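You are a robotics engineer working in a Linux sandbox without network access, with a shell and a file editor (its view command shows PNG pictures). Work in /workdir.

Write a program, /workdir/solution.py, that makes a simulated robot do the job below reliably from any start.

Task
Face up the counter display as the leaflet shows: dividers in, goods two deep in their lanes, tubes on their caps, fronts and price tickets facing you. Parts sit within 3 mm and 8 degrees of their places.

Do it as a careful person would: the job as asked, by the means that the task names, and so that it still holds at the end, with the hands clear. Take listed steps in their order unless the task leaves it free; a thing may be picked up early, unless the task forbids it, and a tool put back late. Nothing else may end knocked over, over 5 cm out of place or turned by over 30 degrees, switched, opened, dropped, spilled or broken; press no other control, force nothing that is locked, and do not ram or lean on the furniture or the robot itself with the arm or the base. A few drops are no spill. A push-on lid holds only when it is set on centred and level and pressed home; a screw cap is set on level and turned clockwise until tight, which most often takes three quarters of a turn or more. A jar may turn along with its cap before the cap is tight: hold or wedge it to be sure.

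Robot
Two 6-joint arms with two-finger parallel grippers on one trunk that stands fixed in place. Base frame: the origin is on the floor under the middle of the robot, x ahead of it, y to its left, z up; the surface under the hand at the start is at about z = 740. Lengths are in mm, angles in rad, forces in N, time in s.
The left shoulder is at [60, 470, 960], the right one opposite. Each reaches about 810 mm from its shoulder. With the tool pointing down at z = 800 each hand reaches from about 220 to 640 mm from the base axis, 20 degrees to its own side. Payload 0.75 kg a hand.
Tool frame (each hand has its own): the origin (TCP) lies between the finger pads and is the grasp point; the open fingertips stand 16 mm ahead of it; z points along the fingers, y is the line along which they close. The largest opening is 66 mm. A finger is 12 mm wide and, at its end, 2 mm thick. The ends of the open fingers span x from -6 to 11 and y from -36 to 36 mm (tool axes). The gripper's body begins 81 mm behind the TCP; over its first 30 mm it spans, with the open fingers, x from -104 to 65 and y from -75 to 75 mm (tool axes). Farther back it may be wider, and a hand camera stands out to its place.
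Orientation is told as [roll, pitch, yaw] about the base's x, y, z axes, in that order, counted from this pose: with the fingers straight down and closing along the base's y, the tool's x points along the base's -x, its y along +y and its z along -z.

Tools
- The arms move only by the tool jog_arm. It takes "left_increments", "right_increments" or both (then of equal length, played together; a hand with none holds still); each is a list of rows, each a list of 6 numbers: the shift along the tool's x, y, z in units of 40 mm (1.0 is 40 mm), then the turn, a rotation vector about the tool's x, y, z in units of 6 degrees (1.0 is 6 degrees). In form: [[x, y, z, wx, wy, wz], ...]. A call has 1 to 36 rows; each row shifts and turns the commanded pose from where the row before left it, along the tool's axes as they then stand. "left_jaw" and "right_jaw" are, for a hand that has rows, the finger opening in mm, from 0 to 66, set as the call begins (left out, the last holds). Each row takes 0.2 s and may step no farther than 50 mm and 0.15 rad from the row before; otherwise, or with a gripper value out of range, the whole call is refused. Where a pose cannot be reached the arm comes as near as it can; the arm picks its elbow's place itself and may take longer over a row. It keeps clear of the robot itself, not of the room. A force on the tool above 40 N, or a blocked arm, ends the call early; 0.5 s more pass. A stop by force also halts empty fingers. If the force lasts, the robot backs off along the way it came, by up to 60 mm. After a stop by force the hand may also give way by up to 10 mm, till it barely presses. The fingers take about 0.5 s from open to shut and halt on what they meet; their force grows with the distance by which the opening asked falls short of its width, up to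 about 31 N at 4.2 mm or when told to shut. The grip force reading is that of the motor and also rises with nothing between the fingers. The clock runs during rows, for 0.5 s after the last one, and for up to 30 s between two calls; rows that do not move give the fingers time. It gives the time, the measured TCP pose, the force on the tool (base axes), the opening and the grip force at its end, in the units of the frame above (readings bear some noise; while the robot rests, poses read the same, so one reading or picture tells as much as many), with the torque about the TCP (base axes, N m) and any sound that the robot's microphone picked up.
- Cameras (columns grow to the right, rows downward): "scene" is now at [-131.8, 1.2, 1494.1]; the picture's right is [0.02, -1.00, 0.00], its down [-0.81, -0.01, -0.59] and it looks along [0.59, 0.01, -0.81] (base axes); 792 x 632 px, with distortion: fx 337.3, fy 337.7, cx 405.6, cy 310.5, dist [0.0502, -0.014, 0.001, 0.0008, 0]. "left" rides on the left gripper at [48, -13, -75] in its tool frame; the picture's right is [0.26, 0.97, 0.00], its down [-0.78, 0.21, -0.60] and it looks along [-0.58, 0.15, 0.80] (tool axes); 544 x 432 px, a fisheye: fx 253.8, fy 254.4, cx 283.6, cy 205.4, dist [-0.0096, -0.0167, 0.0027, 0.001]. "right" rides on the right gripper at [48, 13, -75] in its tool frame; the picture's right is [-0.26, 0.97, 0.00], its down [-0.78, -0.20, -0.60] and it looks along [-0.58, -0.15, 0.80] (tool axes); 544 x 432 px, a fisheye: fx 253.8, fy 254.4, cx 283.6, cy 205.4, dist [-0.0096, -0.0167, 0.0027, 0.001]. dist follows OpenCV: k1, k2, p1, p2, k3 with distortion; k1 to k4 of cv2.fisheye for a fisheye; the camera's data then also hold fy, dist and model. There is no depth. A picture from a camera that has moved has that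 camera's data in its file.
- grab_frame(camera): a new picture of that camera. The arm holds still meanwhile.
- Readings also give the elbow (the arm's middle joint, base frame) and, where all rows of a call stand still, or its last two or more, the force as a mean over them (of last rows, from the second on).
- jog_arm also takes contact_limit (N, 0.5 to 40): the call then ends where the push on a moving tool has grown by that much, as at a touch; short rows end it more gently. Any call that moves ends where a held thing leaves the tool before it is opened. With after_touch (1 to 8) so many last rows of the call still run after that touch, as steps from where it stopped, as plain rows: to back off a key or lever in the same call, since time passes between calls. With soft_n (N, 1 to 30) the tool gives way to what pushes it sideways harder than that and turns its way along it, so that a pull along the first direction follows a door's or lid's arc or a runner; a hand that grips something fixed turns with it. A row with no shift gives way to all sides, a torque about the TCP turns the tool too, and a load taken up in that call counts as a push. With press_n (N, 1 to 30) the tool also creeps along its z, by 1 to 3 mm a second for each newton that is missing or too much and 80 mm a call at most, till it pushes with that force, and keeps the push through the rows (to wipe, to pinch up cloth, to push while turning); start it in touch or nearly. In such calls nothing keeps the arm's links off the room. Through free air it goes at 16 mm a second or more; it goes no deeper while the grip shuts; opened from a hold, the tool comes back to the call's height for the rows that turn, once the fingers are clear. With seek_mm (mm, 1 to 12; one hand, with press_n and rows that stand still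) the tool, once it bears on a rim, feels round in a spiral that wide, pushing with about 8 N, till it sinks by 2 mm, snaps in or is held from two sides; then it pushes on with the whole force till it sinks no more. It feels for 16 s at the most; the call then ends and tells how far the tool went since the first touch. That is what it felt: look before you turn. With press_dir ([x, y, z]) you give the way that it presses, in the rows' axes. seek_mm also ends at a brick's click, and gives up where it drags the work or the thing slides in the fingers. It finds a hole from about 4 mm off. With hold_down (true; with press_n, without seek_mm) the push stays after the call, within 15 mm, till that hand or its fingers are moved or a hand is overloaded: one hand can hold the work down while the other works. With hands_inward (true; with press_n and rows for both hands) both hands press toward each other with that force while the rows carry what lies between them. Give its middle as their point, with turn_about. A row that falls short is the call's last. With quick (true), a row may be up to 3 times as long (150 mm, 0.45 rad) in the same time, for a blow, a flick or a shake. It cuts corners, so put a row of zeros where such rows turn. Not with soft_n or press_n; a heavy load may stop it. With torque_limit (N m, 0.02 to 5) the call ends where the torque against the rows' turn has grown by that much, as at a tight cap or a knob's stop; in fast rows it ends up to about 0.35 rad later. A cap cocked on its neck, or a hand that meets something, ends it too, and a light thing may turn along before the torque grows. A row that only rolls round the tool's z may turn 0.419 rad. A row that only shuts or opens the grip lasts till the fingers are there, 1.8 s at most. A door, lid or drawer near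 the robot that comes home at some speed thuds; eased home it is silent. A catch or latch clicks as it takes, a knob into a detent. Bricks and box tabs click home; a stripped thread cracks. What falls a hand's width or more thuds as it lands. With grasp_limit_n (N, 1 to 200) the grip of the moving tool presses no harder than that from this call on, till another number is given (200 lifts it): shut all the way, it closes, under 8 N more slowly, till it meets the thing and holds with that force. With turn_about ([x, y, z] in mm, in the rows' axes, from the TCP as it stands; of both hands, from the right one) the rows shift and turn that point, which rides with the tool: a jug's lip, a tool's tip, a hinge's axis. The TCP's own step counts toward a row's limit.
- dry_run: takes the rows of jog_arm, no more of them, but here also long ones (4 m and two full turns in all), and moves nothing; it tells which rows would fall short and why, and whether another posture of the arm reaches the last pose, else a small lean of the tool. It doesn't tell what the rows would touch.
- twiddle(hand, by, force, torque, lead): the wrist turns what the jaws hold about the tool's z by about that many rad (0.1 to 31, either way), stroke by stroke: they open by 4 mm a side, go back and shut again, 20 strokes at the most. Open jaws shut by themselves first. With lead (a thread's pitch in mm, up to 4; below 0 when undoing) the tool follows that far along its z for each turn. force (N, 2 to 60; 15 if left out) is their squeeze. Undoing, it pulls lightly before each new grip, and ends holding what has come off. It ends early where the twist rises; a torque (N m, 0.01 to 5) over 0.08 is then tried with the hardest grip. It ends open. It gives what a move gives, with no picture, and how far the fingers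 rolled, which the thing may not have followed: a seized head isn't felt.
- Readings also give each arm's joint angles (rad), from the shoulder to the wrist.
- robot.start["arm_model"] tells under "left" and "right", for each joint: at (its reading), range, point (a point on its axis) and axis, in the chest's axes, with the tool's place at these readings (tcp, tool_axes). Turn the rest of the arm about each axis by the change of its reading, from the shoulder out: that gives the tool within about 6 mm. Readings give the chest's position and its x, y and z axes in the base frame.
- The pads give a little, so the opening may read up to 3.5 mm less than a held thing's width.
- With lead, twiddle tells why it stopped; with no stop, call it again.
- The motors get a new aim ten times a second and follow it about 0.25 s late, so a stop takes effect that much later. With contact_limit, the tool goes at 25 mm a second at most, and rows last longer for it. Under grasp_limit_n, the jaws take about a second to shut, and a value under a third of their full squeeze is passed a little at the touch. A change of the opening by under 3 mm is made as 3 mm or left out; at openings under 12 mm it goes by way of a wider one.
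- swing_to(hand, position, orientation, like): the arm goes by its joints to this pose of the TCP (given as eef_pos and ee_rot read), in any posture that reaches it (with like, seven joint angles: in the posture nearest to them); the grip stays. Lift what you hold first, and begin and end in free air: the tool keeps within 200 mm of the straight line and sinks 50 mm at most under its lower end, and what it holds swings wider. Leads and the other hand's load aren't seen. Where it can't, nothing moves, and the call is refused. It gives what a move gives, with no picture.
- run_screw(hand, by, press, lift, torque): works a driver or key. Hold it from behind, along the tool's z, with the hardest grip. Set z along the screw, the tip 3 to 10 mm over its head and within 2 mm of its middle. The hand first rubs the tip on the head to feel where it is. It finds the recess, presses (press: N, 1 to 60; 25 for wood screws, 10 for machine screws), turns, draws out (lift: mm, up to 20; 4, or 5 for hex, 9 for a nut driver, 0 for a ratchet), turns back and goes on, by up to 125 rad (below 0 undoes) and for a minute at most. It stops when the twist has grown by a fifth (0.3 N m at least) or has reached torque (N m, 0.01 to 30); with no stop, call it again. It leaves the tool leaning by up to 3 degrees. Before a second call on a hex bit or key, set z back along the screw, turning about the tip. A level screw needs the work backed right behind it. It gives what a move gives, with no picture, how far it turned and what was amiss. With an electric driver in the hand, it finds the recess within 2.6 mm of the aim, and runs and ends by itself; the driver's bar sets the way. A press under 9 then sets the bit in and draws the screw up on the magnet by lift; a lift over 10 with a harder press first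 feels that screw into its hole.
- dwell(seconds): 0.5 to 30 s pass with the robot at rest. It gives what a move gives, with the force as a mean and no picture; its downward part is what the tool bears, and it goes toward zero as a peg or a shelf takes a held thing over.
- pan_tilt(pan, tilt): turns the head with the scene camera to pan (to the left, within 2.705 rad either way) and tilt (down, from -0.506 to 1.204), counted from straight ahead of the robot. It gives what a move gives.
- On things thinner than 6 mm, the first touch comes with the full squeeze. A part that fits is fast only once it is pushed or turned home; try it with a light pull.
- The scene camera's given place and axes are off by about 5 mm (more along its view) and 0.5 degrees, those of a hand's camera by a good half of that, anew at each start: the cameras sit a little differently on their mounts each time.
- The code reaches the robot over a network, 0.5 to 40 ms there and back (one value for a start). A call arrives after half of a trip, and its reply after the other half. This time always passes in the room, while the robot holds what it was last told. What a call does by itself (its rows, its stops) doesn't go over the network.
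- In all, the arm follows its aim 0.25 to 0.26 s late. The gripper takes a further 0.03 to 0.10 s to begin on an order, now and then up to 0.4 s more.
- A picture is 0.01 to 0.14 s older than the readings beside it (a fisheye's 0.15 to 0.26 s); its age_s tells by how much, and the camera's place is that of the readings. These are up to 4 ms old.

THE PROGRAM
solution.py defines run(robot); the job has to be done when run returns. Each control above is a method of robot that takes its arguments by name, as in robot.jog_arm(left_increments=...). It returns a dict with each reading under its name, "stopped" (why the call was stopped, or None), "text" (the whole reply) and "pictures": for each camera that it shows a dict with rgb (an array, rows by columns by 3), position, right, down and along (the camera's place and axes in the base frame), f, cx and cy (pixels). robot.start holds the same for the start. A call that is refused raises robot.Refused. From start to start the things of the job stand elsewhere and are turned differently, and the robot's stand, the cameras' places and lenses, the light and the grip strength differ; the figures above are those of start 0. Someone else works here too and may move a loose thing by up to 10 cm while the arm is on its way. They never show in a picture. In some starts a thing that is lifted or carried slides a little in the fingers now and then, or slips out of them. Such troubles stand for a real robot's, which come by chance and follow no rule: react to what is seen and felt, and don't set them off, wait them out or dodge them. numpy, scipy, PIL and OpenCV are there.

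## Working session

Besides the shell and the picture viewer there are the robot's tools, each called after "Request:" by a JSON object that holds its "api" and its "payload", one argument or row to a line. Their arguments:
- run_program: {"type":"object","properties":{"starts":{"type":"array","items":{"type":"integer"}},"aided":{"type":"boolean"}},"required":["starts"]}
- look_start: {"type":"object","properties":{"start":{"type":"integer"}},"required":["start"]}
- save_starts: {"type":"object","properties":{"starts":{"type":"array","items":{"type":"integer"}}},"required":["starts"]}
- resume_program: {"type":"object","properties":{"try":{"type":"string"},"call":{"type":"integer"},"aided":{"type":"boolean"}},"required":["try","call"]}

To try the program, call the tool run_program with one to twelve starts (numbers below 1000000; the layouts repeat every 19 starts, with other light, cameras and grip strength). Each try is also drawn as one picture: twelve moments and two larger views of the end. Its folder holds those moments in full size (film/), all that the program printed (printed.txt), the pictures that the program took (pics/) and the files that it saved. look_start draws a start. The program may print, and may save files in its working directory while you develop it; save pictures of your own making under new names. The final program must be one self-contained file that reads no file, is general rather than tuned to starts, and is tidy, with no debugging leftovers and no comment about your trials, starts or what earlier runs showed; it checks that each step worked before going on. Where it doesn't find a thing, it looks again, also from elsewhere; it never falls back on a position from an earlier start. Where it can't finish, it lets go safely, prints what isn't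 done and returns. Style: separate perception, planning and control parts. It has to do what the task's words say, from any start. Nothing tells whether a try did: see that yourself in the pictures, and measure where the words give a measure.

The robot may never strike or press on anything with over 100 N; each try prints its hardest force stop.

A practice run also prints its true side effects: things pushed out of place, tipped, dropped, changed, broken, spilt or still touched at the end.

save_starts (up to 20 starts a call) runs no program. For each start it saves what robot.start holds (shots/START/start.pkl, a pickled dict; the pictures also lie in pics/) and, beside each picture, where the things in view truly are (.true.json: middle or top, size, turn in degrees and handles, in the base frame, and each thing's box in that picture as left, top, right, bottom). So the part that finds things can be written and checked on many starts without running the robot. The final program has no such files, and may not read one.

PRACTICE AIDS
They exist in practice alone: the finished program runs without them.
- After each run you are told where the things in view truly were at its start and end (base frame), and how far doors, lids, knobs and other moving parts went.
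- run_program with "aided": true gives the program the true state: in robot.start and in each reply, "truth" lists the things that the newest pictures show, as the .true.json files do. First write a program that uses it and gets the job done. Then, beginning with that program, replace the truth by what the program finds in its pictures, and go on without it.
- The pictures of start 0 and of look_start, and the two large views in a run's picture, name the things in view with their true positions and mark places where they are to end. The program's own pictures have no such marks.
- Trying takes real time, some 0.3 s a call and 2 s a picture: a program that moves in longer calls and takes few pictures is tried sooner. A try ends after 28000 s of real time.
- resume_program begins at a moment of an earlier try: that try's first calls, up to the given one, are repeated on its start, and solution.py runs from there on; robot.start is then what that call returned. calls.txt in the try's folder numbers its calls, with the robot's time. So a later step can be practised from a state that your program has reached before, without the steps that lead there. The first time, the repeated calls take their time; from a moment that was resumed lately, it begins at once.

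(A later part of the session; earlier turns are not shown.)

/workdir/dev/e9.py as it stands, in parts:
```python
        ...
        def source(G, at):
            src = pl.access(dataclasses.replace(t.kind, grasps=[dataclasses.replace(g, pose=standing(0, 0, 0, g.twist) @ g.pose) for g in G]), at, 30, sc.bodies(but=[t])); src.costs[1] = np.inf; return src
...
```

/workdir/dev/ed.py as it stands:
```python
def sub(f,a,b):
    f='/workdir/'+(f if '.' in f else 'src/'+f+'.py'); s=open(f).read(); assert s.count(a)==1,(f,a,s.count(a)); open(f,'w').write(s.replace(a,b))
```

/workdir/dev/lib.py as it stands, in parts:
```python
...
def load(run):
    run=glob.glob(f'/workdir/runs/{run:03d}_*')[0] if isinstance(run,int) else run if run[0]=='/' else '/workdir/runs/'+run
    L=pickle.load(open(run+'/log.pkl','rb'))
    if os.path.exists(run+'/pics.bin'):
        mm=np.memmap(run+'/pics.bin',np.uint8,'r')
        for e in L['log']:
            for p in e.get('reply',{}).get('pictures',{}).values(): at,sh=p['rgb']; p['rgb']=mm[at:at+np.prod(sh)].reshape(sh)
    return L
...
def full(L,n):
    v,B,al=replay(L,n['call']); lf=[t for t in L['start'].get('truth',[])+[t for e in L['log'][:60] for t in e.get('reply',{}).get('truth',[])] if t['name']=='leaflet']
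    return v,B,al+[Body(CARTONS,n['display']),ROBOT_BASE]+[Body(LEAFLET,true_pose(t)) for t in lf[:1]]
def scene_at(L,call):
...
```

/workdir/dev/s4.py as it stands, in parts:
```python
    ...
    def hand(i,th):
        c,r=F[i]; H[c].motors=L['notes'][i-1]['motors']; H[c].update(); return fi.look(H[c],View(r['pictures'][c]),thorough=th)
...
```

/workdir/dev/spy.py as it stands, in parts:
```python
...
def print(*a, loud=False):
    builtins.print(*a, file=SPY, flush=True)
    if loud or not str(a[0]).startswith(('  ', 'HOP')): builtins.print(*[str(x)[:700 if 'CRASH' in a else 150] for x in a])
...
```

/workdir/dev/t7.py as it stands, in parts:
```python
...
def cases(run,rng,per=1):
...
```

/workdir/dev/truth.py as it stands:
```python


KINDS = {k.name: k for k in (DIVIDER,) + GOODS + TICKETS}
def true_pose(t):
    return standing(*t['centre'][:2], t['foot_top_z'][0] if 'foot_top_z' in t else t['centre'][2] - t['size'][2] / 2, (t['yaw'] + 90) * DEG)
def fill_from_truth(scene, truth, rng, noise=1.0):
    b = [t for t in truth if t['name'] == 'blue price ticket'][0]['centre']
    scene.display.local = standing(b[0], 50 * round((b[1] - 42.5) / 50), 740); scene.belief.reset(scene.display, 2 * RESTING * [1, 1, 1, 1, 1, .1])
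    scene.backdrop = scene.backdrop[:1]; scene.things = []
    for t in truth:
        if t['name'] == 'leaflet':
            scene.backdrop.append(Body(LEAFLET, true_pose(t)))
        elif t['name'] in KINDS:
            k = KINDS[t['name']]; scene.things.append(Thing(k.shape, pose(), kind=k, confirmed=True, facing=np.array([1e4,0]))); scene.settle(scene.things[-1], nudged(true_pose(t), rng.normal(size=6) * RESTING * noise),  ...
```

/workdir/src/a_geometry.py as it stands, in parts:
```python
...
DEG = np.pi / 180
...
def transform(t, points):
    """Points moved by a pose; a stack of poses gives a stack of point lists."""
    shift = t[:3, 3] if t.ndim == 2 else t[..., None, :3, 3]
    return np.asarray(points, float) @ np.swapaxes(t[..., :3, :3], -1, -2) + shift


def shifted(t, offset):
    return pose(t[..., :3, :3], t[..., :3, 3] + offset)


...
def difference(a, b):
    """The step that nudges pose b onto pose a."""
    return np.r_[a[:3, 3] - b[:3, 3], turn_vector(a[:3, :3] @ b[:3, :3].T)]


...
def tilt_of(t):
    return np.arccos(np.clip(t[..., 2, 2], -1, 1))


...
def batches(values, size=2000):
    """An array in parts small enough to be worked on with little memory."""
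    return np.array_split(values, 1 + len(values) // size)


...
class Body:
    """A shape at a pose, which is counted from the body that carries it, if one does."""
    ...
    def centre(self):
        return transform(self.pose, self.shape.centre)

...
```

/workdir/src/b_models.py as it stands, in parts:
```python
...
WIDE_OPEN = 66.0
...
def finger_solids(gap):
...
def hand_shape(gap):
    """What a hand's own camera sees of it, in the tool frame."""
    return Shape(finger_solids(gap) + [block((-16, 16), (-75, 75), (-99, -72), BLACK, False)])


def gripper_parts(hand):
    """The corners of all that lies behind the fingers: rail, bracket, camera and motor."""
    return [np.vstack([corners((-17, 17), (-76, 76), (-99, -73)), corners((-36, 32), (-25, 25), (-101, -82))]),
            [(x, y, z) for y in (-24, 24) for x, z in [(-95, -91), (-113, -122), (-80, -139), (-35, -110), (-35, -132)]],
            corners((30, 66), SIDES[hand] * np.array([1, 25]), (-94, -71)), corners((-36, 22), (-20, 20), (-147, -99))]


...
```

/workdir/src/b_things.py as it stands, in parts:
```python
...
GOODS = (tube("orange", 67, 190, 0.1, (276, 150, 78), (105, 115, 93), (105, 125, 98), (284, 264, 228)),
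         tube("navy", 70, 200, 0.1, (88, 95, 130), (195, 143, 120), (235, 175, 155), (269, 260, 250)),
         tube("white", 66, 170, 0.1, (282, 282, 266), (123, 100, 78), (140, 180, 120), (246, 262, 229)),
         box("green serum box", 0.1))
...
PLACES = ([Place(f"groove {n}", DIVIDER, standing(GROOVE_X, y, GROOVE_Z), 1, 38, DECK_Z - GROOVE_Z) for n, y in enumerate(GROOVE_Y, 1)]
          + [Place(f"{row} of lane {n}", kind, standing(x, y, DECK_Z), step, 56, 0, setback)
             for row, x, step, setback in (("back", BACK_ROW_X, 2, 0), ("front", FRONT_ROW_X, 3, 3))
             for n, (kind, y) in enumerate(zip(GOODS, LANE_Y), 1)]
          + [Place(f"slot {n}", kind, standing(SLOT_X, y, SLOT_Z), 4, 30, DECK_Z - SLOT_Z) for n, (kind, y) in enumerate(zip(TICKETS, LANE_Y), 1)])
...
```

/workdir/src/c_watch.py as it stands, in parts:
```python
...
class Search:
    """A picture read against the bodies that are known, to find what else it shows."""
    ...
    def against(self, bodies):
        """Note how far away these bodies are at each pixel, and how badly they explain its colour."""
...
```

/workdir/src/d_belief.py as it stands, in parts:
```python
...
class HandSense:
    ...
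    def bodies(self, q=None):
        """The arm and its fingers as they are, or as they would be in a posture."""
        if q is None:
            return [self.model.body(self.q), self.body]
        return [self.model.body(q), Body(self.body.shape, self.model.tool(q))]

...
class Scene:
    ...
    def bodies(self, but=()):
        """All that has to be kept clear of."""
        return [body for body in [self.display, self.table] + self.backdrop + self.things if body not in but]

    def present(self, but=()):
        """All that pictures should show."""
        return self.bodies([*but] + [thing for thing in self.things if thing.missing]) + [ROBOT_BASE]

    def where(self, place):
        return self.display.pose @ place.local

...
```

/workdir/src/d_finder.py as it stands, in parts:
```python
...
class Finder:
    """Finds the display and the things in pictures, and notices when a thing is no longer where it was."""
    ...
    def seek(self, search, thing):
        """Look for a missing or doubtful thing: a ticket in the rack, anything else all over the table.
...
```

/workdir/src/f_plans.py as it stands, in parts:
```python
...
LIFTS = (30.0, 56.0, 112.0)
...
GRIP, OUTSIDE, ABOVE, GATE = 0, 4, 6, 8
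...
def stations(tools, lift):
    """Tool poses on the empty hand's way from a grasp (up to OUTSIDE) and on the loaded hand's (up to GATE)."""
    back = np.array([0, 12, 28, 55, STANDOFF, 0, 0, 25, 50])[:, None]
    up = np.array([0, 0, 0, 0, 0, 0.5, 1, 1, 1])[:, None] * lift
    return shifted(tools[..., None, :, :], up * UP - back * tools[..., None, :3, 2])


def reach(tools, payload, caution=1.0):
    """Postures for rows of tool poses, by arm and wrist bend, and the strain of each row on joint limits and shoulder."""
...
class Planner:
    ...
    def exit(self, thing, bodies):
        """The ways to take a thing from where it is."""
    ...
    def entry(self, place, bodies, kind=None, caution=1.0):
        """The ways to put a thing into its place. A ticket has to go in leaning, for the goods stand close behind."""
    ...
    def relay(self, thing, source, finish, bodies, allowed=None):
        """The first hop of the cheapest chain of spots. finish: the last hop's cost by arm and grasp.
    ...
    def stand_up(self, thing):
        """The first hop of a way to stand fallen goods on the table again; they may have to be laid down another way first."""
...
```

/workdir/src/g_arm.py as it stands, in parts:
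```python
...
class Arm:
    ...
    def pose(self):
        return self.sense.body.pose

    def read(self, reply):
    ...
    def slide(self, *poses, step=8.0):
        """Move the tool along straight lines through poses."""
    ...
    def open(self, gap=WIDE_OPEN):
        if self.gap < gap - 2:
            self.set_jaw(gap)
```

```bash
cd /workdir && PYTHONPATH=dev python - <<'E'
from ed import sub
sub('i_carry','''            if way * difference(tool, arm.pose)[0] > 6:
                arm.slide(shifted(tool, -2.5 * way * seat[:3, 0]), step=3)
''','''            arm.slide(shifted(tool, -2.5 * way * seat[:3, 0]), step=3)
''')
sub('f_plans','''        place = next(p for p in PLACES[::-1] if p.kind is thing.kind)
''','''        source, place = self.exit(thing, bodies), next(p for p in PLACES[::-1] if p.kind is thing.kind)
''')
sub('f_plans','''self.relay(thing, self.exit(thing, bodies), self.entry(place, [self.scene.display]).costs.min(-1), bodies, allowed)''','''self.relay(thing, source, self.entry(place, [self.scene.display], source.kind).costs.min(-1), bodies, allowed)''')
E
cat > dev/t8.py <<'E'
import sys; exec(open('/workdir/dev/t7.py').read().split('def flipped')[0])
rng=np.random.default_rng(1); res=[]; pl=None
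print([len(k.cross_grasps) for k in GOODS])
for run in sys.argv[1:]:
    tables={}
    for sc,th in cases(run,rng):
        pl=Planner(sc,rng); pl.spot_tables=tables; out=[]; t0=time.time(); c0=np.round(th.centre[:2])
        while th.has_fallen and len(out)<4:
            h=pl.stand_up(th)
            if h is None: break
            g=h.grasp.pose; out.append('%s z%.0f tilt %.0f cam%+d cost %.1f to %s'%(h.source.arm.hand[0],transform(g,(0,0,8))[2],np.arccos(-g[2,2])/DEG,np.sign(g[2,0]),h.cost,np.round(h.target.pose[:3,3]))); th.local=h.target.pose
        res.append((not th.has_fallen,len(out))); print(run[-2:],th.kind.name[:6],c0,not th.has_fallen,out,'%.0fs'%(time.time()-t0))
print(len(res),np.mean(res,0))
E
export OMP_NUM_THREADS=1 OPENBLAS_NUM_THREADS=1; python -u dev/t8.py 024_start53 024_start54  > /tmp/a.txt 2>&1 & python -u dev/t8.py 024_start58 024_start59 > /tmp/b.txt 2>&1; wait; cat /tmp/a.txt /tmp/b.txt | cut -c1-190
```

```text
[128, 126, 132, 216]
53 white  [627. -82.] False [] 2s
53 white  [389. 409.] True ['l z70 tilt 107 cam+1 cost 13.5 to [460. 394. 765.]', 'l z70 tilt 81 cam-1 cost 8.5 to [489. 422. 740.]'] 14s
53 navy t [578. 520.] True ['l z70 tilt 68 cam-1 cost 7.2 to [583. 453. 741.]'] 3s
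53 orange [710. 397.] True ['l z45 tilt 120 cam-1 cost 15.9 to [575. 367. 766.]', 'l z70 tilt 68 cam-1 cost 6.8 to [617. 447. 741.]'] 6s
53 navy t [ 326. -161.] True ['r z70 tilt 81 cam-1 cost 7.1 to [ 490. -278.  740.]'] 2s
53 white  [ 682. -395.] True ['r z45 tilt 107 cam-1 cost 13.3 to [ 572. -426.  765.]', 'r z70 tilt 68 cam-1 cost 6.8 to [ 563. -431.  741.]'] 8s
53 green  [ 294. -350.] True ['r z67 tilt 81 cam-1 cost 8.6 to [ 388. -330.  740.]'] 8s
53 green  [ 506. -288.] True ['r z67 tilt 68 cam-1 cost 6.6 to [ 518. -205.  740.]'] 1s
53 navy t [262. -87.] True ['r z70 tilt 94 cam-1 cost 12.2 to [ 328. -221.  765.]', 'r z70 tilt 81 cam-1 cost 7.1 to [ 320. -219.  740.]'] 10s
53 green  [322. 429.] True ['l z67 tilt 81 cam-1 cost 7.8 to [409. 445. 740.]'] 2s
53 green  [439. 376.] True ['l z67 tilt 81 cam-1 cost 6.7 to [483. 412. 740.]'] 1s
53 white  [277.  62.] False [] 14s
53 white  [299.  55.] True ['r z45 tilt 94 cam-1 cost 13.7 to [ 423. -168.  765.]', 'r z70 tilt 68 cam-1 cost 6.7 to [ 451. -190.  740.]'] 15s
53 navy t [ 299. -153.] True ['r z70 tilt 55 cam-1 cost 6.8 to [ 329. -174.  740.]'] 3s
53 navy t [ 321. -101.] True ['r z70 tilt 81 cam-1 cost 6.9 to [ 453. -162.  740.]'] 3s
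53 orange [ 565. -211.] True ['r z70 tilt 68 cam-1 cost 7.2 to [ 642. -229.  741.]'] 1s
54 navy t [392. 384.] True ['l z70 tilt 94 cam+1 cost 13.2 to [491. 428. 766.]', 'l z70 tilt 68 cam-1 cost 6.7 to [641. 473. 741.]'] 14s
54 orange [338. 337.] True ['l z70 tilt 81 cam-1 cost 7.0 to [637. 469. 741.]'] 6s
54 white  [577. 355.] True ['l z70 tilt 94 cam+1 cost 12.6 to [642. 417. 766.]', 'l z70 tilt 55 cam-1 cost 6.8 to [642. 454. 741.]'] 13s
54 white  [643. 468.] True ['l z70 tilt 81 cam-1 cost 8.1 to [592. 476. 741.]'] 1s
54 navy t [ 470. -123.] True ['r z45 tilt 94 cam-1 cost 13.6 to [ 400. -181.  766.]', 'r z70 tilt 81 cam-1 cost 7.3 to [ 493. -340.  741.]'] 11s
54 green  [ 404. -240.] True ['r z67 tilt 68 cam-1 cost 6.7 to [ 420. -369.  740.]'] 3s
54 green  [ 464. -381.] True ['r z67 tilt 68 cam-1 cost 6.4 to [ 468. -357.  741.]'] 1s
54 navy t [ 417. -200.] True ['r z70 tilt 81 cam-1 cost 6.8 to [ 450. -225.  741.]'] 1s
54 green  [357. 453.] True ['l z67 tilt 55 cam-1 cost 6.9 to [357. 455. 740.]'] 1s
54 white  [ 259. -238.] True ['r z92 tilt 94 cam-1 cost 9.1 to [ 540. -183.  741.]'] 8s
54 white  [ 380. -405.] True ['r z70 tilt 55 cam-1 cost 6.9 to [ 389. -307.  740.]'] 1s
54 white  [ 376. -122.] True ['r z92 tilt 68 cam-1 cost 8.2 to [ 457. -229.  741.]'] 1s
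54 navy t [314. -96.] True ['r z45 tilt 81 cam-1 cost 12.8 to [ 319. -211.  766.]', 'r z70 tilt 68 cam-1 cost 6.7 to [ 335. -170.  740.]'] 13s
54 navy t [278. 103.] True ['l z70 tilt 81 cam-1 cost 7.7 to [553. 419. 741.]'] 8s
54 orange [ 619. -232.] True ['r z70 tilt 107 cam+1 cost 12.7 to [ 564. -353.  766.]', 'r z70 tilt 81 cam-1 cost 6.9 to [ 562. -300.  741.]'] 12s
54 orange [ 333. -171.] True ['r z70 tilt 68 cam-1 cost 6.7 to [ 369. -221.  740.]'] 2s
32 [0.94 1.25]
[128, 126, 132, 216]
58 navy t [ 447. -280.] True ['r z70 tilt 81 cam-1 cost 7.2 to [ 547. -281.  740.]'] 3s
58 white  [ 313. -114.] False [] 14s
58 white  [ 352. -219.] True ['r z70 tilt 68 cam-1 cost 7.1 to [ 397. -323.  740.]'] 2s
58 green  [319. 412.] True ['l z67 tilt 68 cam-1 cost 8.3 to [368. 393. 740.]'] 6s
58 green  [373.  20.] False [] 1s
58 orange [637. 431.] True ['l z70 tilt 94 cam-1 cost 12.2 to [560. 330. 765.]', 'l z70 tilt 68 cam-1 cost 6.9 to [594. 455. 740.]'] 19s
58 orange [614. 376.] True ['l z70 tilt 55 cam-1 cost 7.1 to [677. 472. 740.]'] 2s
58 green  [ 650. -503.] True ['r z67 tilt 68 cam-1 cost 6.6 to [ 675. -480.  740.]'] 0s
58 green  [ 646. -533.] True ['r z67 tilt 107 cam+1 cost 12.7 to [ 566. -467.  765.]', 'r z67 tilt 68 cam-1 cost 6.4 to [ 542. -455.  740.]'] 7s
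58 white  [383. 313.] True ['l z70 tilt 68 cam-1 cost 7.1 to [427. 288. 740.]'] 1s
58 white  [444. 335.] True ['l z70 tilt 81 cam-1 cost 7.1 to [583. 312. 740.]'] 1s
58 navy t [535. 351.] True ['l z70 tilt 81 cam-1 cost 6.8 to [536. 454. 740.]'] 1s
58 navy t [534. 426.] True ['l z70 tilt 81 cam-1 cost 6.9 to [465. 392. 740.]'] 2s
58 orange [350. 128.] True ['l z70 tilt 94 cam-1 cost 12.8 to [474. 285. 765.]', 'l z70 tilt 55 cam-1 cost 6.8 to [472. 321. 740.]'] 14s
58 orange [347.  17.] True ['l z70 tilt 81 cam-1 cost 9.5 to [500. 292. 740.]'] 3s
59 green  [ 490. -463.] True ['r z110 tilt 81 cam-1 cost 14.1 to [ 400. -479.  740.]'] 4s
59 navy t [339. 108.] True ['l z70 tilt 81 cam-1 cost 7.9 to [304. 123. 740.]'] 10s
59 orange [441. 138.] True ['l z70 tilt 81 cam-1 cost 7.0 to [554. 153. 741.]'] 2s
59 white  [341. 155.] True ['l z70 tilt 68 cam-1 cost 6.8 to [320. 133. 740.]'] 4s
59 white  [284.   9.] True ['l z70 tilt 81 cam-1 cost 7.0 to [425. 142. 741.]'] 1s
59 navy t [ 630. -457.] False [] 0s
59 orange [ 406. -531.] True ['r z70 tilt 68 cam-1 cost 6.8 to [ 395. -448.  740.]'] 1s
59 orange [ 324. -418.] True ['r z70 tilt 120 cam+1 cost 12.3 to [ 426. -473.  765.]', 'r z70 tilt 55 cam-1 cost 7.1 to [ 426. -460.  740.]'] 11s
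59 green  [285. 206.] True ['l z67 tilt 107 cam+1 cost 11.6 to [329. 123. 762.]', 'l z67 tilt 68 cam-1 cost 6.6 to [391. 134. 740.]'] 10s
59 green  [370. 110.] True ['l z67 tilt 81 cam-1 cost 6.9 to [327. 190. 740.]'] 1s
59 white  [ 508. -416.] True ['r z70 tilt 81 cam-1 cost 6.9 to [ 619. -455.  740.]'] 2s
59 white  [ 635. -473.] True ['r z92 tilt 94 cam-1 cost 9.8 to [ 543. -433.  740.]'] 7s
27 [0.89 1.07]
```

```bash
cd /workdir && PYTHONPATH=dev python - <<'E'
from ed import sub
sub('f_plans','''            tools = [stations(part[:, None] @ kind.tools, LIFTS[0])[:, :, [GRIP, OUTSIDE]] for part in batches(poses, 90)]
            strain = np.concatenate([reach(part, kind.mass)[1].min(-1) for part in tools], 1)
            self.spot_tables[kind] = poses, np.moveaxis(strain, 0, 1) + [grasp.cost / 2 for grasp in kind.grasps]
        return self.spot_tables[kind]
''','''            strain = np.concatenate([self.strain_at(kind, part) for part in batches(poses, 60)], 1)
            self.spot_tables[kind] = poses, np.moveaxis(strain, 0, 1) + [grasp.cost / 2 for grasp in kind.grasps]
        return self.spot_tables[kind]

    def strain_at(self, kind, poses):
        """How hard a thing is to reach on the bare table, by arm, pose and grasp."""
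        tools = poses[:, None] @ kind.tools
        lowest = tools[..., 2, 3] + (tools[..., 2, :3] @ HAND_CORNERS.T).min(-1)
        strain = reach(stations(tools, LIFTS[0])[:, :, [GRIP, OUTSIDE]], kind.mass)[1].min(-1)
        return np.where(lowest > self.scene.table.pose[2, 3] + 3.5, strain, np.inf)
''')
sub('f_plans','''ANY_THING = ''','''HAND_CORNERS = np.vstack([solid.points for solid in finger_solids(WIDE_OPEN)] + gripper_parts("left"))
ANY_THING = ''')
E
cat > dev/an32.py <<'E'
import sys; exec(open('/workdir/dev/lib.py').read())
L=load(sys.argv[1])
for c in map(int,sys.argv[3:]):
    n=[n for n in L['notes'] if n['kind']=='pic' and n['call']==c][0]; sc=scene_at(L,c); v,B,al=full(L,n)
    th=[t for t in sc.things if t.kind.name.startswith(sys.argv[2]) and t.kind in GOODS and (t.missing or tilt_of(t.pose)>1)][0]; th.missing=True; th.was_seen=True; th.place=None
    arms=[b for h in sc.hands for b in (h.bodies() if h.name!=n['hand'] else [Body(hand_shape(round(n['gap'])),n['tool'])])]
    t0=time.time(); _b=bears_out
    def bears_out(search,kind,at,rival=0):
        r=_b(search,kind,at,rival); print('     try',transform(at,kind.shape.centre),'tilt %.0f'%(tilt_of(at)/DEG),r); return r
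    Finder(sc).seek(Search(v).against(sc.present()+arms),th); bears_out=_b
    print(c,n['hand'],th.missing,th.centre,'%.0fs'%(time.time()-t0))
E
export OMP_NUM_THREADS=1 OPENBLAS_NUM_THREADS=1; python -u dev/an32.py 024_start53 orange 816 818 820 822 824 826 830 833 855 857 864  > /tmp/a.txt 2>&1 & python -u dev/t8.py 024_start58 024_start59 > /tmp/b.txt 2>&1; wait; cat /tmp/a.txt; grep -E "False|^[0-9]+ \[" /tmp/b.txt | cut -c1-190
```

```text
     try [403.96 -11.58 758.  ] tilt 94 True
816 right False [403.96 -11.58 758.  ] 1s
     try [406.06 -12.68 757.96] tilt 94 True
818 scene False [406.06 -12.68 757.96] 1s
     try [403.96 -11.58 758.  ] tilt 94 False
820 right True [398.47 -41.01 835.1 ] 1s
     try [403.96 -13.08 758.  ] tilt 94 True
822 right False [403.96 -13.08 758.  ] 1s
     try [405.46  -8.58 758.  ] tilt 94 True
824 right False [405.46  -8.58 758.  ] 1s
     try [402.96  -8.68 757.96] tilt 94 False
826 right True [398.47 -41.01 835.1 ] 2s
     try [403.56 -20.28 757.92] tilt 94 False
830 left True [398.47 -41.01 835.1 ] 2s
     try [405.96  -8.68 757.96] tilt 94 False
833 right True [398.47 -41.02 835.1 ] 2s
     try [403.47 -14.78 757.92] tilt 94 False
855 right True [398.51 -41.02 835.1 ] 1s
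857 right True [398.51 -41.01 835.1 ] 1s
     try [403.07 -11.18 757.97] tilt 94 True
864 right False [403.07 -11.18 757.97] 1s
58 green  [373.  20.] False [] 1s
59 navy t [ 630. -457.] False [] 0s
27 [0.93 1.07]
```

```bash
cd /workdir && wc -l src/*.py && ls dev && cat dev/bx.sh && ls tries 2>/dev/null | tail -5; ls
```

```text
   275 src/a_geometry.py
   141 src/b_models.py
   330 src/b_things.py
   278 src/c_vision.py
   114 src/c_watch.py
   254 src/d_belief.py
   198 src/d_finder.py
   101 src/e_paths.py
   371 src/f_plans.py
   210 src/g_arm.py
   137 src/h_rig.py
   253 src/i_carry.py
   115 src/j_job.py
  2777 total
an10.py
an11.py
an12.py
an13.py
an14.py
an15.py
an16.py
an17.py
an18.py
an19.py
an20.py
an21.py
an22.py
an23.py
an24.py
an25.py
an26.py
an27.py
an28.py
an29.py
an3.py
an30.py
an31.py
an32.py
an4.py
an5.py
an6.py
an7.py
an8.py
an9.py
ba.py
ba0.py
ba_b.py
ba_d.py
ba_f.py
ba_t.py
bx.sh
chk.py
cmds.py
cs.py
cs2.py
dba.py
e1.py
e10.py
e11.py
e12.py
e2.py
e3.py
e4.py
e5.py
e6.py
e7.py
e8.py
e9.py
e_.py
ed.py
err1.pkl
err1.py
err2.py
fake.py
hop.py
intr.py
lag.py
lag2.py
lf.py
lib.py
log.pkl
mdl.py
mem.py
plan.npy
plan2.npy
plate.py
post.py
q.py
rec.py
rect_hand.py
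rs.py
s1.py
s2.pkl
s2.py
s3.pkl
s3.py
s4.py
spy.py
st1.py
st2.py
st3.py
st4.py
st5.py
st6.py
sup.py
t1.py
t2.py
t3.py
t4.py
t5.py
t6.py
t7.py
t8.py
tickets.py
truth.py
tubes.pkl
unwrap.py
xlib.py
#!/bin/bash
cd /workdir; cat src/*.py dev/rec.py "${@/#/dev/}" > solution.py
dev
old
pics
runs
shots
solution.py
src
start0
v
```

```bash
cd /workdir && cat src/j_job.py
```

```text
# ======================================================================
# The job
# ======================================================================

STEPS = sorted({place.step for place in PLACES})
MOST_HOPS = 70
TOLERANCES = (1.6, 1.8, 2.1, 2.4, 2.7)


class Job:
    """The leaflet's steps, one after another.

    astray lists the things that have to be set into their places anew, and attempts each place as often as it was
    filled. drifts tells, by place, arm and width of the grip, how far goods ended from where they were aimed.
    """

    def __init__(self, robot):
        self.rig = Rig(robot)
        self.scene, self.planner = self.rig.scene, self.rig.planner
        self.astray, self.attempts, self.drifts, self.hops = [], [], defaultdict(list), 0

    def empty_places(self, step):
        return [place for place in PLACES if place.step <= step and all(thing.place is not place for thing in self.scene.things)]

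    def open_jobs(self, step):
        """Pairs of a thing and a place, for the earliest step with empty places."""
        empty = self.empty_places(step)
        return [(thing, place) for place in empty if place.step == empty[0].step for thing in self.scene.things
                if thing.kind is place.kind and thing.place is None and not (thing.missing or thing.has_fallen)]

    def next_hop(self, step):
        for thing in self.scene.things:
            hop = thing.has_fallen and self.planner.stand_up(thing)
            if hop:
                return hop
        while self.astray:
            thing = self.astray[0]
            hop = thing.place and self.planner.next_hop([(thing, thing.place)])
            if not hop or hop.thing is thing:
                self.astray.pop(0)
            if hop:
                return hop
        jobs = self.open_jobs(step)
        return self.planner.next_hop(jobs) if jobs else None

    def judge(self, thing, tolerance):
        """Mark a placed thing that sits badly, unless it has been set there many times."""
        if (thing.place and thing not in self.astray and self.attempts.count(thing.place) <= len(TOLERANCES)
                and not self.scene.sits_well(thing, tolerance)):
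            self.astray.append(thing)

    def carry_out(self, hop):
        """Make a hop, allowing for how goods drifted when set there like that before, and judge how the thing sits."""
        thing, drifts = hop.thing, self.drifts[hop.place, hop.source.arm, round(hop.grasp.width)]
        drift = sum(drifts, np.zeros(3)) / (len(drifts) + 0.7)
        self.hops += 1
        try:
            Carry(self.rig, hop, drift).run()
        except Trouble as trouble:
            print(f"Trying anew, for {trouble}.")
        if thing.place:
            self.judge(thing, TOLERANCES[min(self.attempts.count(thing.place), len(TOLERANCES) - 1)])
            self.attempts.append(thing.place)
            if thing.kind in GOODS and thing.place is hop.place:
                drifts.append(np.clip(self.scene.offset(thing)[:3, 3] + drift, -3, 3) * [1, 1, 0])

    def fill(self, step):
        """Carry things until the places of a step are filled, or no way is found."""
        while self.hops < MOST_HOPS:
            self.rig.find_all()
            hop = self.next_hop(step)
            if hop is None:
                break
            self.carry_out(hop)

    def check(self, step):
        """Look at the display from two sides; tells whether all that belongs there by now sits well."""
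        placed = [thing for thing in self.scene.things if thing.place]
        middle = transform(self.scene.display.pose, (140, 0, 60))
        looks = [self.rig.inspect(middle, 300, azimuth) for azimuth in (-0.7, 0.7)]
        for thing in placed:
            if max((seen[thing] for seen in looks if thing in seen), default=1) < BARELY_SEEN and thing.place.step == step:
                thing.place, thing.confirmed, thing.looks = None, False, 0
            self.judge(thing, TOLERANCES[-1])
        return not self.astray and not self.empty_places(step)

    def work(self):
        self.rig.survey()
        for step in STEPS:
            for _ in range(3):
                self.fill(step)
                if self.check(step):
                    break
                for thing in self.scene.things:
                    thing.looks = 0
            if self.empty_places(step):
                return

    def report(self):
        faults = [f"{place.name} has no {place.kind.name}" for place in self.empty_places(STEPS[-1])]
        faults += [f"the {thing.kind.name} in {thing.place.name} is out of line"
                   for thing in self.scene.things if thing.place and not self.scene.sits_well(thing)]
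        print("Not done: " + "; ".join(faults) + "." if faults else "The display is faced up.")


def run(robot):
    job = Job(robot)
    for part in (job.work, job.rig.park):
        try:
            part()
        except Trouble as trouble:
            print(f"Giving up, for {trouble}.")
    job.report()
```

```bash
cd /workdir && cat src/i_carry.py src/h_rig.py
```

```text
# ======================================================================
# Control: picking and placing
# ======================================================================

APPROACH, HOVER, FIRM = 12.0, 3.5, 3.0
MOST_SLIDE, MOST_LAG = 11.0, 20.0
EMPTY_GAP = 1.0
PUSH_GAP, PUSH_HEIGHT = 16.0, 42.0
PUSH_TIP, PULL_TIP, MOST_LEAN = -3.0, -10.0, 1.7


class Carry:
    """One hop, carried out. Whatever happens, it ends with the hand empty and drawn back.

    visit is the end of the hop that is being worked on, goal is where the thing is to be let go, slack is the
    arm's strain in free air just above there, and watcher is the other hand's sense while that looks on.
    drift is how far goods are expected to end from where they are aimed at their place.
    """

    def __init__(self, rig, hop, drift):
        self.rig, self.scene, self.hop, self.drift = rig, rig.scene, hop, drift
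        self.arm, self.thing = rig.arms[hop.source.arm.hand], hop.thing
        self.visit, self.goal, self.slack, self.watcher = hop.source, None, 0.0, None
        self.missing = [thing.missing for thing in self.scene.things]

    @property
    def holds(self):
        return self.thing.carrier is not None and self.arm.gap > EMPTY_GAP

    @property
    def foot(self):
        return self.thing.local[:3, 3]

    def run(self):
        source = self.hop.source
        way_back = replace(self.hop, place=self.thing.place, target=replace(source, pose=source.pose @ standing(0, 0, 0, source.twist)))
        try:
            self.pick()
            self.deliver(self.hop)
        except Trouble as trouble:
            self.rig.planner.shunned.append(self.visit)
            if self.holds and not isinstance(trouble, (Slipped, Stalled)):
                with suppress(Trouble):
                    self.deliver(way_back)
            self.let_go()
            raise

    def deliver(self, hop):
        """Take the thing to a hop's target and put it down; the rest of the way is planned anew whenever it has slid."""
        for _ in range(3):
            onward, grip = self.rig.planner.onward(hop, self.arm.q), inverse(self.thing.local)
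            if onward is None:
                self.visit = hop.target
                raise Trouble(f"there is nowhere to put the {self.thing.kind.name}")
            self.visit, gate = onward.target, onward.target.postures[GATE]
            if self.watcher is None or np.abs(gate - self.arm.q).max() > 0.2:
                self.watcher = None
                self.rig.go(self.arm, gate)
                self.watcher = self.rig.post_watcher(self.arm, self.thing, self.visit)
                self.look()
            if np.linalg.norm(difference(inverse(self.thing.local), grip) * np.repeat([1, 100], 3)) < 3:
                break
        self.put(onward.place)

    def let_go(self):
        """Set down what the hand still holds right where it is, note where it may be, and draw back."""
        arm, thing = self.arm, self.thing
        with suppress(Trouble):
            self.slack = arm.strain()
            while self.holds and self.pressure() < 2 * FIRM and thing.spot[2] > self.scene.table.pose[2, 3] - 15:
                arm.slide(shifted(arm.pose, -12 * UP))
        if thing.carrier is not None:
            near = [visit.pose for visit in (self.hop.source, self.visit) if np.linalg.norm(visit.pose[:2, 3] - thing.pose[:2, 3]) < 30]
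            ground = near[0][2, 3] if near else self.scene.table.pose[2, 3]
            self.scene.leave(thing, arm.sense, standing(*thing.pose[:2, 3], ground, yaw_of(thing.pose)), None)
            thing.confirmed = False
        if EMPTY_GAP < arm.gap < self.hop.grasp.gap - 3:
            with suppress(Trouble):
                arm.set_jaw(self.hop.grasp.gap)
        self.rig.withdraw(arm)

    def look(self):
        """Look with the hand's own camera, which sees too little of a held thing to find it anew, and with the watcher's."""
        thing = self.thing
        self.rig.look(self.arm.sense, suspect=thing if self.watcher is thing.carrier is None else None)
        if self.watcher:
            if thing.carrier:
                self.scene.belief.loosen(thing, 0.7 * freedom(thing))
            self.rig.look(self.watcher, suspect=thing, only=True)

    def confirm(self):
        """Look whether the thing still stands where the hop begins, and nothing has come into the way or gone astray."""
        self.look()
        moved = difference(self.thing.pose, self.visit.pose)
        if self.thing.missing or np.linalg.norm(moved[:3]) > 8 or np.linalg.norm(moved[3:]) > 0.17:
            raise Trouble(f"the {self.thing.kind.name} has moved")
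        if any(thing.missing and not missing for thing, missing in zip(self.scene.things, self.missing)):
            raise Trouble("something has been moved")
        line = self.arm.model.line(self.arm.q, self.grasp_pose())
        if line is None or self.rig.mover(self.arm, but=[self.thing]).clearance(line).min() < 1:
            raise Trouble(f"something is in the way to the {self.thing.kind.name}")

    def grasp_pose(self, back=0.0):
        return self.thing.pose @ standing(0, 0, 0, self.hop.source.twist) @ self.hop.grasp.pose @ pose(None, (0, 0, -back))

    def pick(self):
        arm, thing, grasp, source = self.arm, self.thing, self.hop.grasp, self.hop.source
        gap = WIDE_OPEN if source.twist else grasp.gap
        if arm.gap > gap + 2:
            arm.set_jaw(gap)
        self.rig.go(arm, source.postures[OUTSIDE])
        arm.open(gap)
        self.rig.look(self.rig.head)
        self.confirm()
        arm.slide(self.grasp_pose(36))
        self.confirm()
        arm.trim(self.grasp_pose(36), TCP, 2.0, tries=3)
        arm.slide(self.grasp_pose())
        arm.trim(self.grasp_pose(), TCP, 1.3, tries=3)
        arm.set_jaw(0)
        if arm.gap < EMPTY_GAP or abs(arm.gap - grasp.width) > 5:
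            thing.place, thing.confirmed, thing.looks = None, False, 0
            arm.set_jaw(gap)
            raise Trouble(f"the fingers did not close on the {thing.kind.name}")
        self.scene.take(thing, arm.sense, grasp, source.twist)
        above, gate = stations(arm.pose, source.lift)[[ABOVE, GATE]]
        arm.slide(above)
        if arm.pose[2, 3] < above[2, 3] - MOST_LAG:
            arm.aim = None
            raise Stalled(f"the {thing.kind.name} does not come off the ground")
        arm.slide(gate)

    def holding_pose(self, up, back=0.0):
        """The tool's pose at which the thing, as it sits in the fingers, is so high over its goal and so far behind it."""
        return shifted(self.goal.pose, up * UP + back * self.goal.pose[:3, 0]) @ inverse(self.thing.local)

    def height(self):
        return self.thing.pose[2, 3] - self.goal.pose[2, 3]

    def most_height(self):
        """How high the corner of the thing's foot is that is farthest over its goal."""
        points = self.thing.shape.points
        points = points[points[:, 2] < 0.1]
        return (transform(self.thing.pose, points) - transform(self.goal.pose, points))[:, 2].max()

    def pressure(self):
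        """By how many mm the arm's aim lies below what the thing rests on."""
        return self.arm.strain() - self.slack

    def descend(self, up):
        """Bring the thing to a height over its goal, if the hand has room for that."""
        arm = self.arm
        line = arm.model.line(arm.q, self.holding_pose(up))
        if line is None or replace(self.rig.mover(arm), load=None).clearance(line[-1])[0] < 0:
            raise Trouble(f"the {self.thing.kind.name} has slid too far in the fingers")
        arm.slide(self.holding_pose(up), step=4)

    def touch_down(self):
        """Lower the thing with the shoulder until it rests on something."""
        for _ in range(5):
            self.arm.lower(max(self.height(), 1) + FIRM + 1, self.foot)
            if self.pressure() > FIRM:
                return
        raise Trouble(f"the {self.thing.kind.name} meets no ground")

    def hover(self, up):
        """Hold the thing just over a height above its goal, so that the shoulder alone can lower it there."""
        arm = self.arm
        for _ in range(4):
            if self.pressure() > FIRM and self.height() < up + HOVER + 2:
                arm.lower(self.height() - up - HOVER - self.pressure(), self.foot)
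            arm.trim(self.holding_pose(up), self.foot, 0.7, HOVER)
            self.look()
            if np.linalg.norm(arm.miss(self.holding_pose(up), self.foot, HOVER)[0]) < 1:
                break

    def set_down(self, exactly):
        """Stand the thing on its goal. With no one watching, the first touch tells how far it has slid in the fingers."""
        arm, thing = self.arm, self.thing
        self.descend(HOVER)
        if not (exactly and self.watcher):
            self.touch_down()
            thing.local = inverse(arm.pose) @ shifted(thing.pose, -min(self.height(), MOST_SLIDE) * UP)
        for _ in range(3 * exactly):
            self.hover(0)
            self.touch_down()
            if np.linalg.norm(thing.pose[:2, 3] - self.goal.pose[:2, 3]) < 1.2:
                break
        if exactly and self.height() > MOST_SLIDE / 2:
            raise Trouble(f"the {thing.kind.name} comes to rest too high")

    def insert(self, depth):
        """Lower the thing so deep into a groove or slot, with both its ends."""
        arm, thing = self.arm, self.thing
        for _ in range(5):
            self.descend(depth + HOVER)
            self.hover(depth)
            arm.lower(self.height() - depth + 3, self.foot)
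            arm.slide(self.goal.pose @ pose(None, -2.5 * UP) @ inverse(thing.local), step=2.5)
            self.look()
            if self.most_height() < depth * (0.5 if self.watcher else 0.7):
                return
            arm.lower(self.height() - depth - HOVER - max(self.pressure(), 0) - 3, self.foot)
        raise Trouble(f"the {thing.kind.name} does not go in")

    def put(self, place):
        arm, thing, visit = self.arm, self.thing, self.visit
        self.goal = Body(thing.shape, visit.pose @ pose(None, -self.drift * bool(place)))
        self.goal.hand_over(self.scene.display)
        depth, setback = sunk_depth(self.goal.local[:3, 3]), place.setback if place else 0.0
        try:
            arm.slide(self.holding_pose(visit.lift, setback), self.holding_pose(depth + APPROACH, setback))
            self.slack = arm.strain()
            self.look()
            if depth:
                self.insert(depth)
            else:
                self.set_down(place is not None)
        except Trouble as trouble:
            if self.holds and not isinstance(trouble, Slipped):
                arm.slide(*stations(arm.pose, visit.lift - max(self.height(), 0))[[ABOVE, GATE]])
            raise
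        rest = self.goal.pose if depth else shifted(self.goal.pose, (thing.pose - self.goal.pose)[:3, 3] * [1, 1, 0])
        self.scene.leave(thing, arm.sense, rest, place)
        if place and thing.kind in TICKETS:
            arm.set_jaw(PUSH_GAP)
            self.straighten()
        else:
            arm.set_jaw(self.hop.grasp.gap)
        for _ in range(2):
            arm.slide(arm.pose @ pose(None, (0, 0, -STANDOFF / 2)))
            self.look()

    def straighten(self):
        """Push a leaning ticket upright with the near fingertip, so that it drops into its slot; the far one can pull it back."""
        arm, thing, way = self.arm, self.thing, 1
        for extra in (0.0, 0.7, 1.4, 2.1):
            seat = self.scene.where(thing.place)
            tip = np.array([(PUSH_TIP if way > 0 else PULL_TIP) + way * extra, 0, PUSH_HEIGHT])
            tools = seat @ pose(turn_y(-PUSH_LEANS), tip) @ pose(None, (PUSH_GAP / 2, 0, -TICKET_PINCH_Z)) @ self.hop.grasp.pose
            tool = self.rig.mover(arm, but=[thing]).roomiest(arm.q, tools)
            if tool is None:
                raise Trouble(f"the {thing.kind.name} cannot be pushed upright")
            arm.slide(shifted(tool, -2.5 * way * seat[:3, 0]), step=3)
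            arm.trim(tool, transform(inverse(tool) @ seat, tip), 1.2, tries=4)
            self.scene.settle(thing, seat, 2)
            self.look()
            lean, _, height = transform(self.scene.offset(thing), thing.shape.centre) - thing.shape.centre
            if abs(lean) < MOST_LEAN and height < 2.5:
                break
            way = -1 if lean > MOST_LEAN else 1


# ======================================================================
# Control: travelling and looking
# ======================================================================

PARK = np.array([-0.6, -0.6, 1.9, 0.0, 1.5, 0.0])
HEAD_POSES = ((0.0, 0.9), (0.25, 0.8), (-0.25, 0.8), (0.0, 1.05))
SEARCH_POINTS = ((290, 120), (290, -120), (110, 300), (110, -300), (-60, 150), (-60, -150), (330, 350), (330, -350),
                 (20, 480), (20, -480), (160, 0))


class Rig:
    """Both arms and all cameras: takes the arms through free air and keeps the scene up to date."""

    def __init__(self, robot):
        self.robot, self.rng = robot, np.random.default_rng(0)
        self.scene = Scene()
        self.finder, self.planner = Finder(self.scene), Planner(self.scene, self.rng)
        self.arms = {sense.name: Arm(robot, sense) for sense in self.scene.hands}
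        self.head = None
        self.search_points = itertools.cycle(SEARCH_POINTS)
        for hand, arm in self.arms.items():
            arm.sense.find_mount(robot.start["pictures"][hand], arm.reading)

    def other(self, arm):
        return next(other for other in self.arms.values() if other is not arm)

    def mover(self, arm, but=()):
        held = [thing for thing in self.scene.things if thing.carrier is arm.sense.body]
        load = (held[0].kind.cloud, held[0].local) if held else ()
        return Mover(arm.model, self.scene.bodies(but=[*held, *but]) + self.other(arm).sense.bodies(), arm.gap, *load)

    def route(self, arm, goal):
        """A free way to a posture; it passes above all things if both its ends are that high."""
        mover = self.mover(arm)
        high = replace(mover, bodies=mover.bodies + [Body(ANY_THING, self.scene.table.pose)])
        for option in ([high] if high.clearance(np.array([arm.q, goal])).min() > 15 else []) + [mover]:
            route = option.route(arm.q, goal, self.rng)
            if route is not None:
                return route
        raise Trouble(f"the {arm.hand} arm finds no free way")

    def go(self, arm, q):
        """Travel to a posture, with the other arm out of the way."""
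        self.park(self.other(arm))
        self.travel(arm, q)

    def post_watcher(self, arm, thing, visit):
        """Send the other hand to where it can watch a visit; gives its sense, or None if there is no such place."""
        other = self.other(arm)
        q = self.planner.lookout(other.sense, arm.sense, thing, visit)
        if q is not None:
            with suppress(Trouble):
                self.travel(other, q)
                other.open()
                return other.sense
            self.park(other)
        return None

    def park(self, *arms):
        for arm in arms or self.arms.values():
            if np.abs(arm.q - PARK).max() > 0.15:
                self.travel(arm, PARK)

    def travel(self, arm, q):
        for _ in range(3):
            with suppress(FellShort):
                return arm.travel(self.route(arm, q))
        raise Trouble(f"the {arm.hand} arm does not get there")

    def withdraw(self, arm):
        """Draw a hand back or up from among the things, along the roomiest straight line."""
        back = -arm.pose[:3, 2]
        tools = [shifted(arm.pose, length * unit(way)) for length in (90, 45) for way in (back, 2 * back + UP, back + 2 * UP, UP)]
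        tool = self.mover(arm).roomiest(arm.q, tools)
        if tool is not None:
            with suppress(Trouble):
                arm.slide(tool)

    def picture(self, camera):
        return View(self.robot.grab_frame(camera=camera)["pictures"][camera])

    def look(self, sense, **options):
        """Learn from a new picture; gives for each body that should show how well it does."""
        arms = [body for hand in self.scene.hands if hand is not sense for body in hand.bodies()]
        return self.finder.look(sense, self.picture(sense.name), arms, **options)

    def inspect(self, point, distance=280.0, azimuth=None, suspect=None):
        """Look at a point from above all things, with the hand that gets there most easily."""
        for arm in sorted(self.arms.values(), key=lambda arm: np.linalg.norm(arm.pose[:2, 3] - point[:2])):
            q = self.planner.vantage(arm.sense, point, distance, azimuth)
            if q is not None:
                with suppress(Trouble):
                    self.go(arm, q)
                    arm.open()
                    return self.look(arm.sense, suspect=suspect, thorough=True)
        return {}

    def survey(self):
        """Find the display, let each hand learn its errors there, and take stock of the table."""
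        self.park()
        for pan, tilt in HEAD_POSES:
            self.robot.pan_tilt(pan=pan, tilt=tilt)
            view = self.picture("scene")
            self.head = HeadSense(view, self.scene.belief)
            if self.finder.find_display(self.head, view):
                break
        else:
            raise Trouble("the display is not to be seen")
        for arm in self.arms.values():
            q = self.planner.vantage(arm.sense, transform(self.scene.display.pose, (100, 0, 30)), 330)
            if q is not None:
                self.go(arm, q)
                self.look(arm.sense)
        self.finder.look(self.head, view, thorough=True)
        self.head.learns = False

    def find_all(self):
        """Look from one place after another until every thing is found, and which way it faces is clear."""
        for _ in range(len(STOCK) * LOOKS_AROUND):
            unsure = [thing for thing in self.scene.things if thing.place is None and not is_sure(thing)
                      and thing.looks < LOOKS_AROUND + (thing.missing or is_doubtful(thing)) * len(SEARCH_POINTS)]
            if not unsure:
                break
            thing = min(unsure, key=lambda thing: (
                thing.missing, min(np.linalg.norm(thing.centre - arm.pose[:3, 3]) for arm in self.arms.values())))
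            count, thing.looks = thing.looks, thing.looks + 1
            if count < LOOKS_AROUND and not thing.missing:
                self.inspect(thing.centre, 280, yaw_of(thing.pose) + np.pi * count if 0 < count < 3 else None, thing)
            elif count == 0:
                self.park()
                self.look(self.head, thorough=True)
            elif count < LOOKS_AROUND and thing.pose[2, 3] > 0:
                self.inspect(thing.centre, 330, (count - 2) * 1.2)
            else:
                self.inspect(transform(self.scene.display.pose, (*next(self.search_points), 60)), 330)
```

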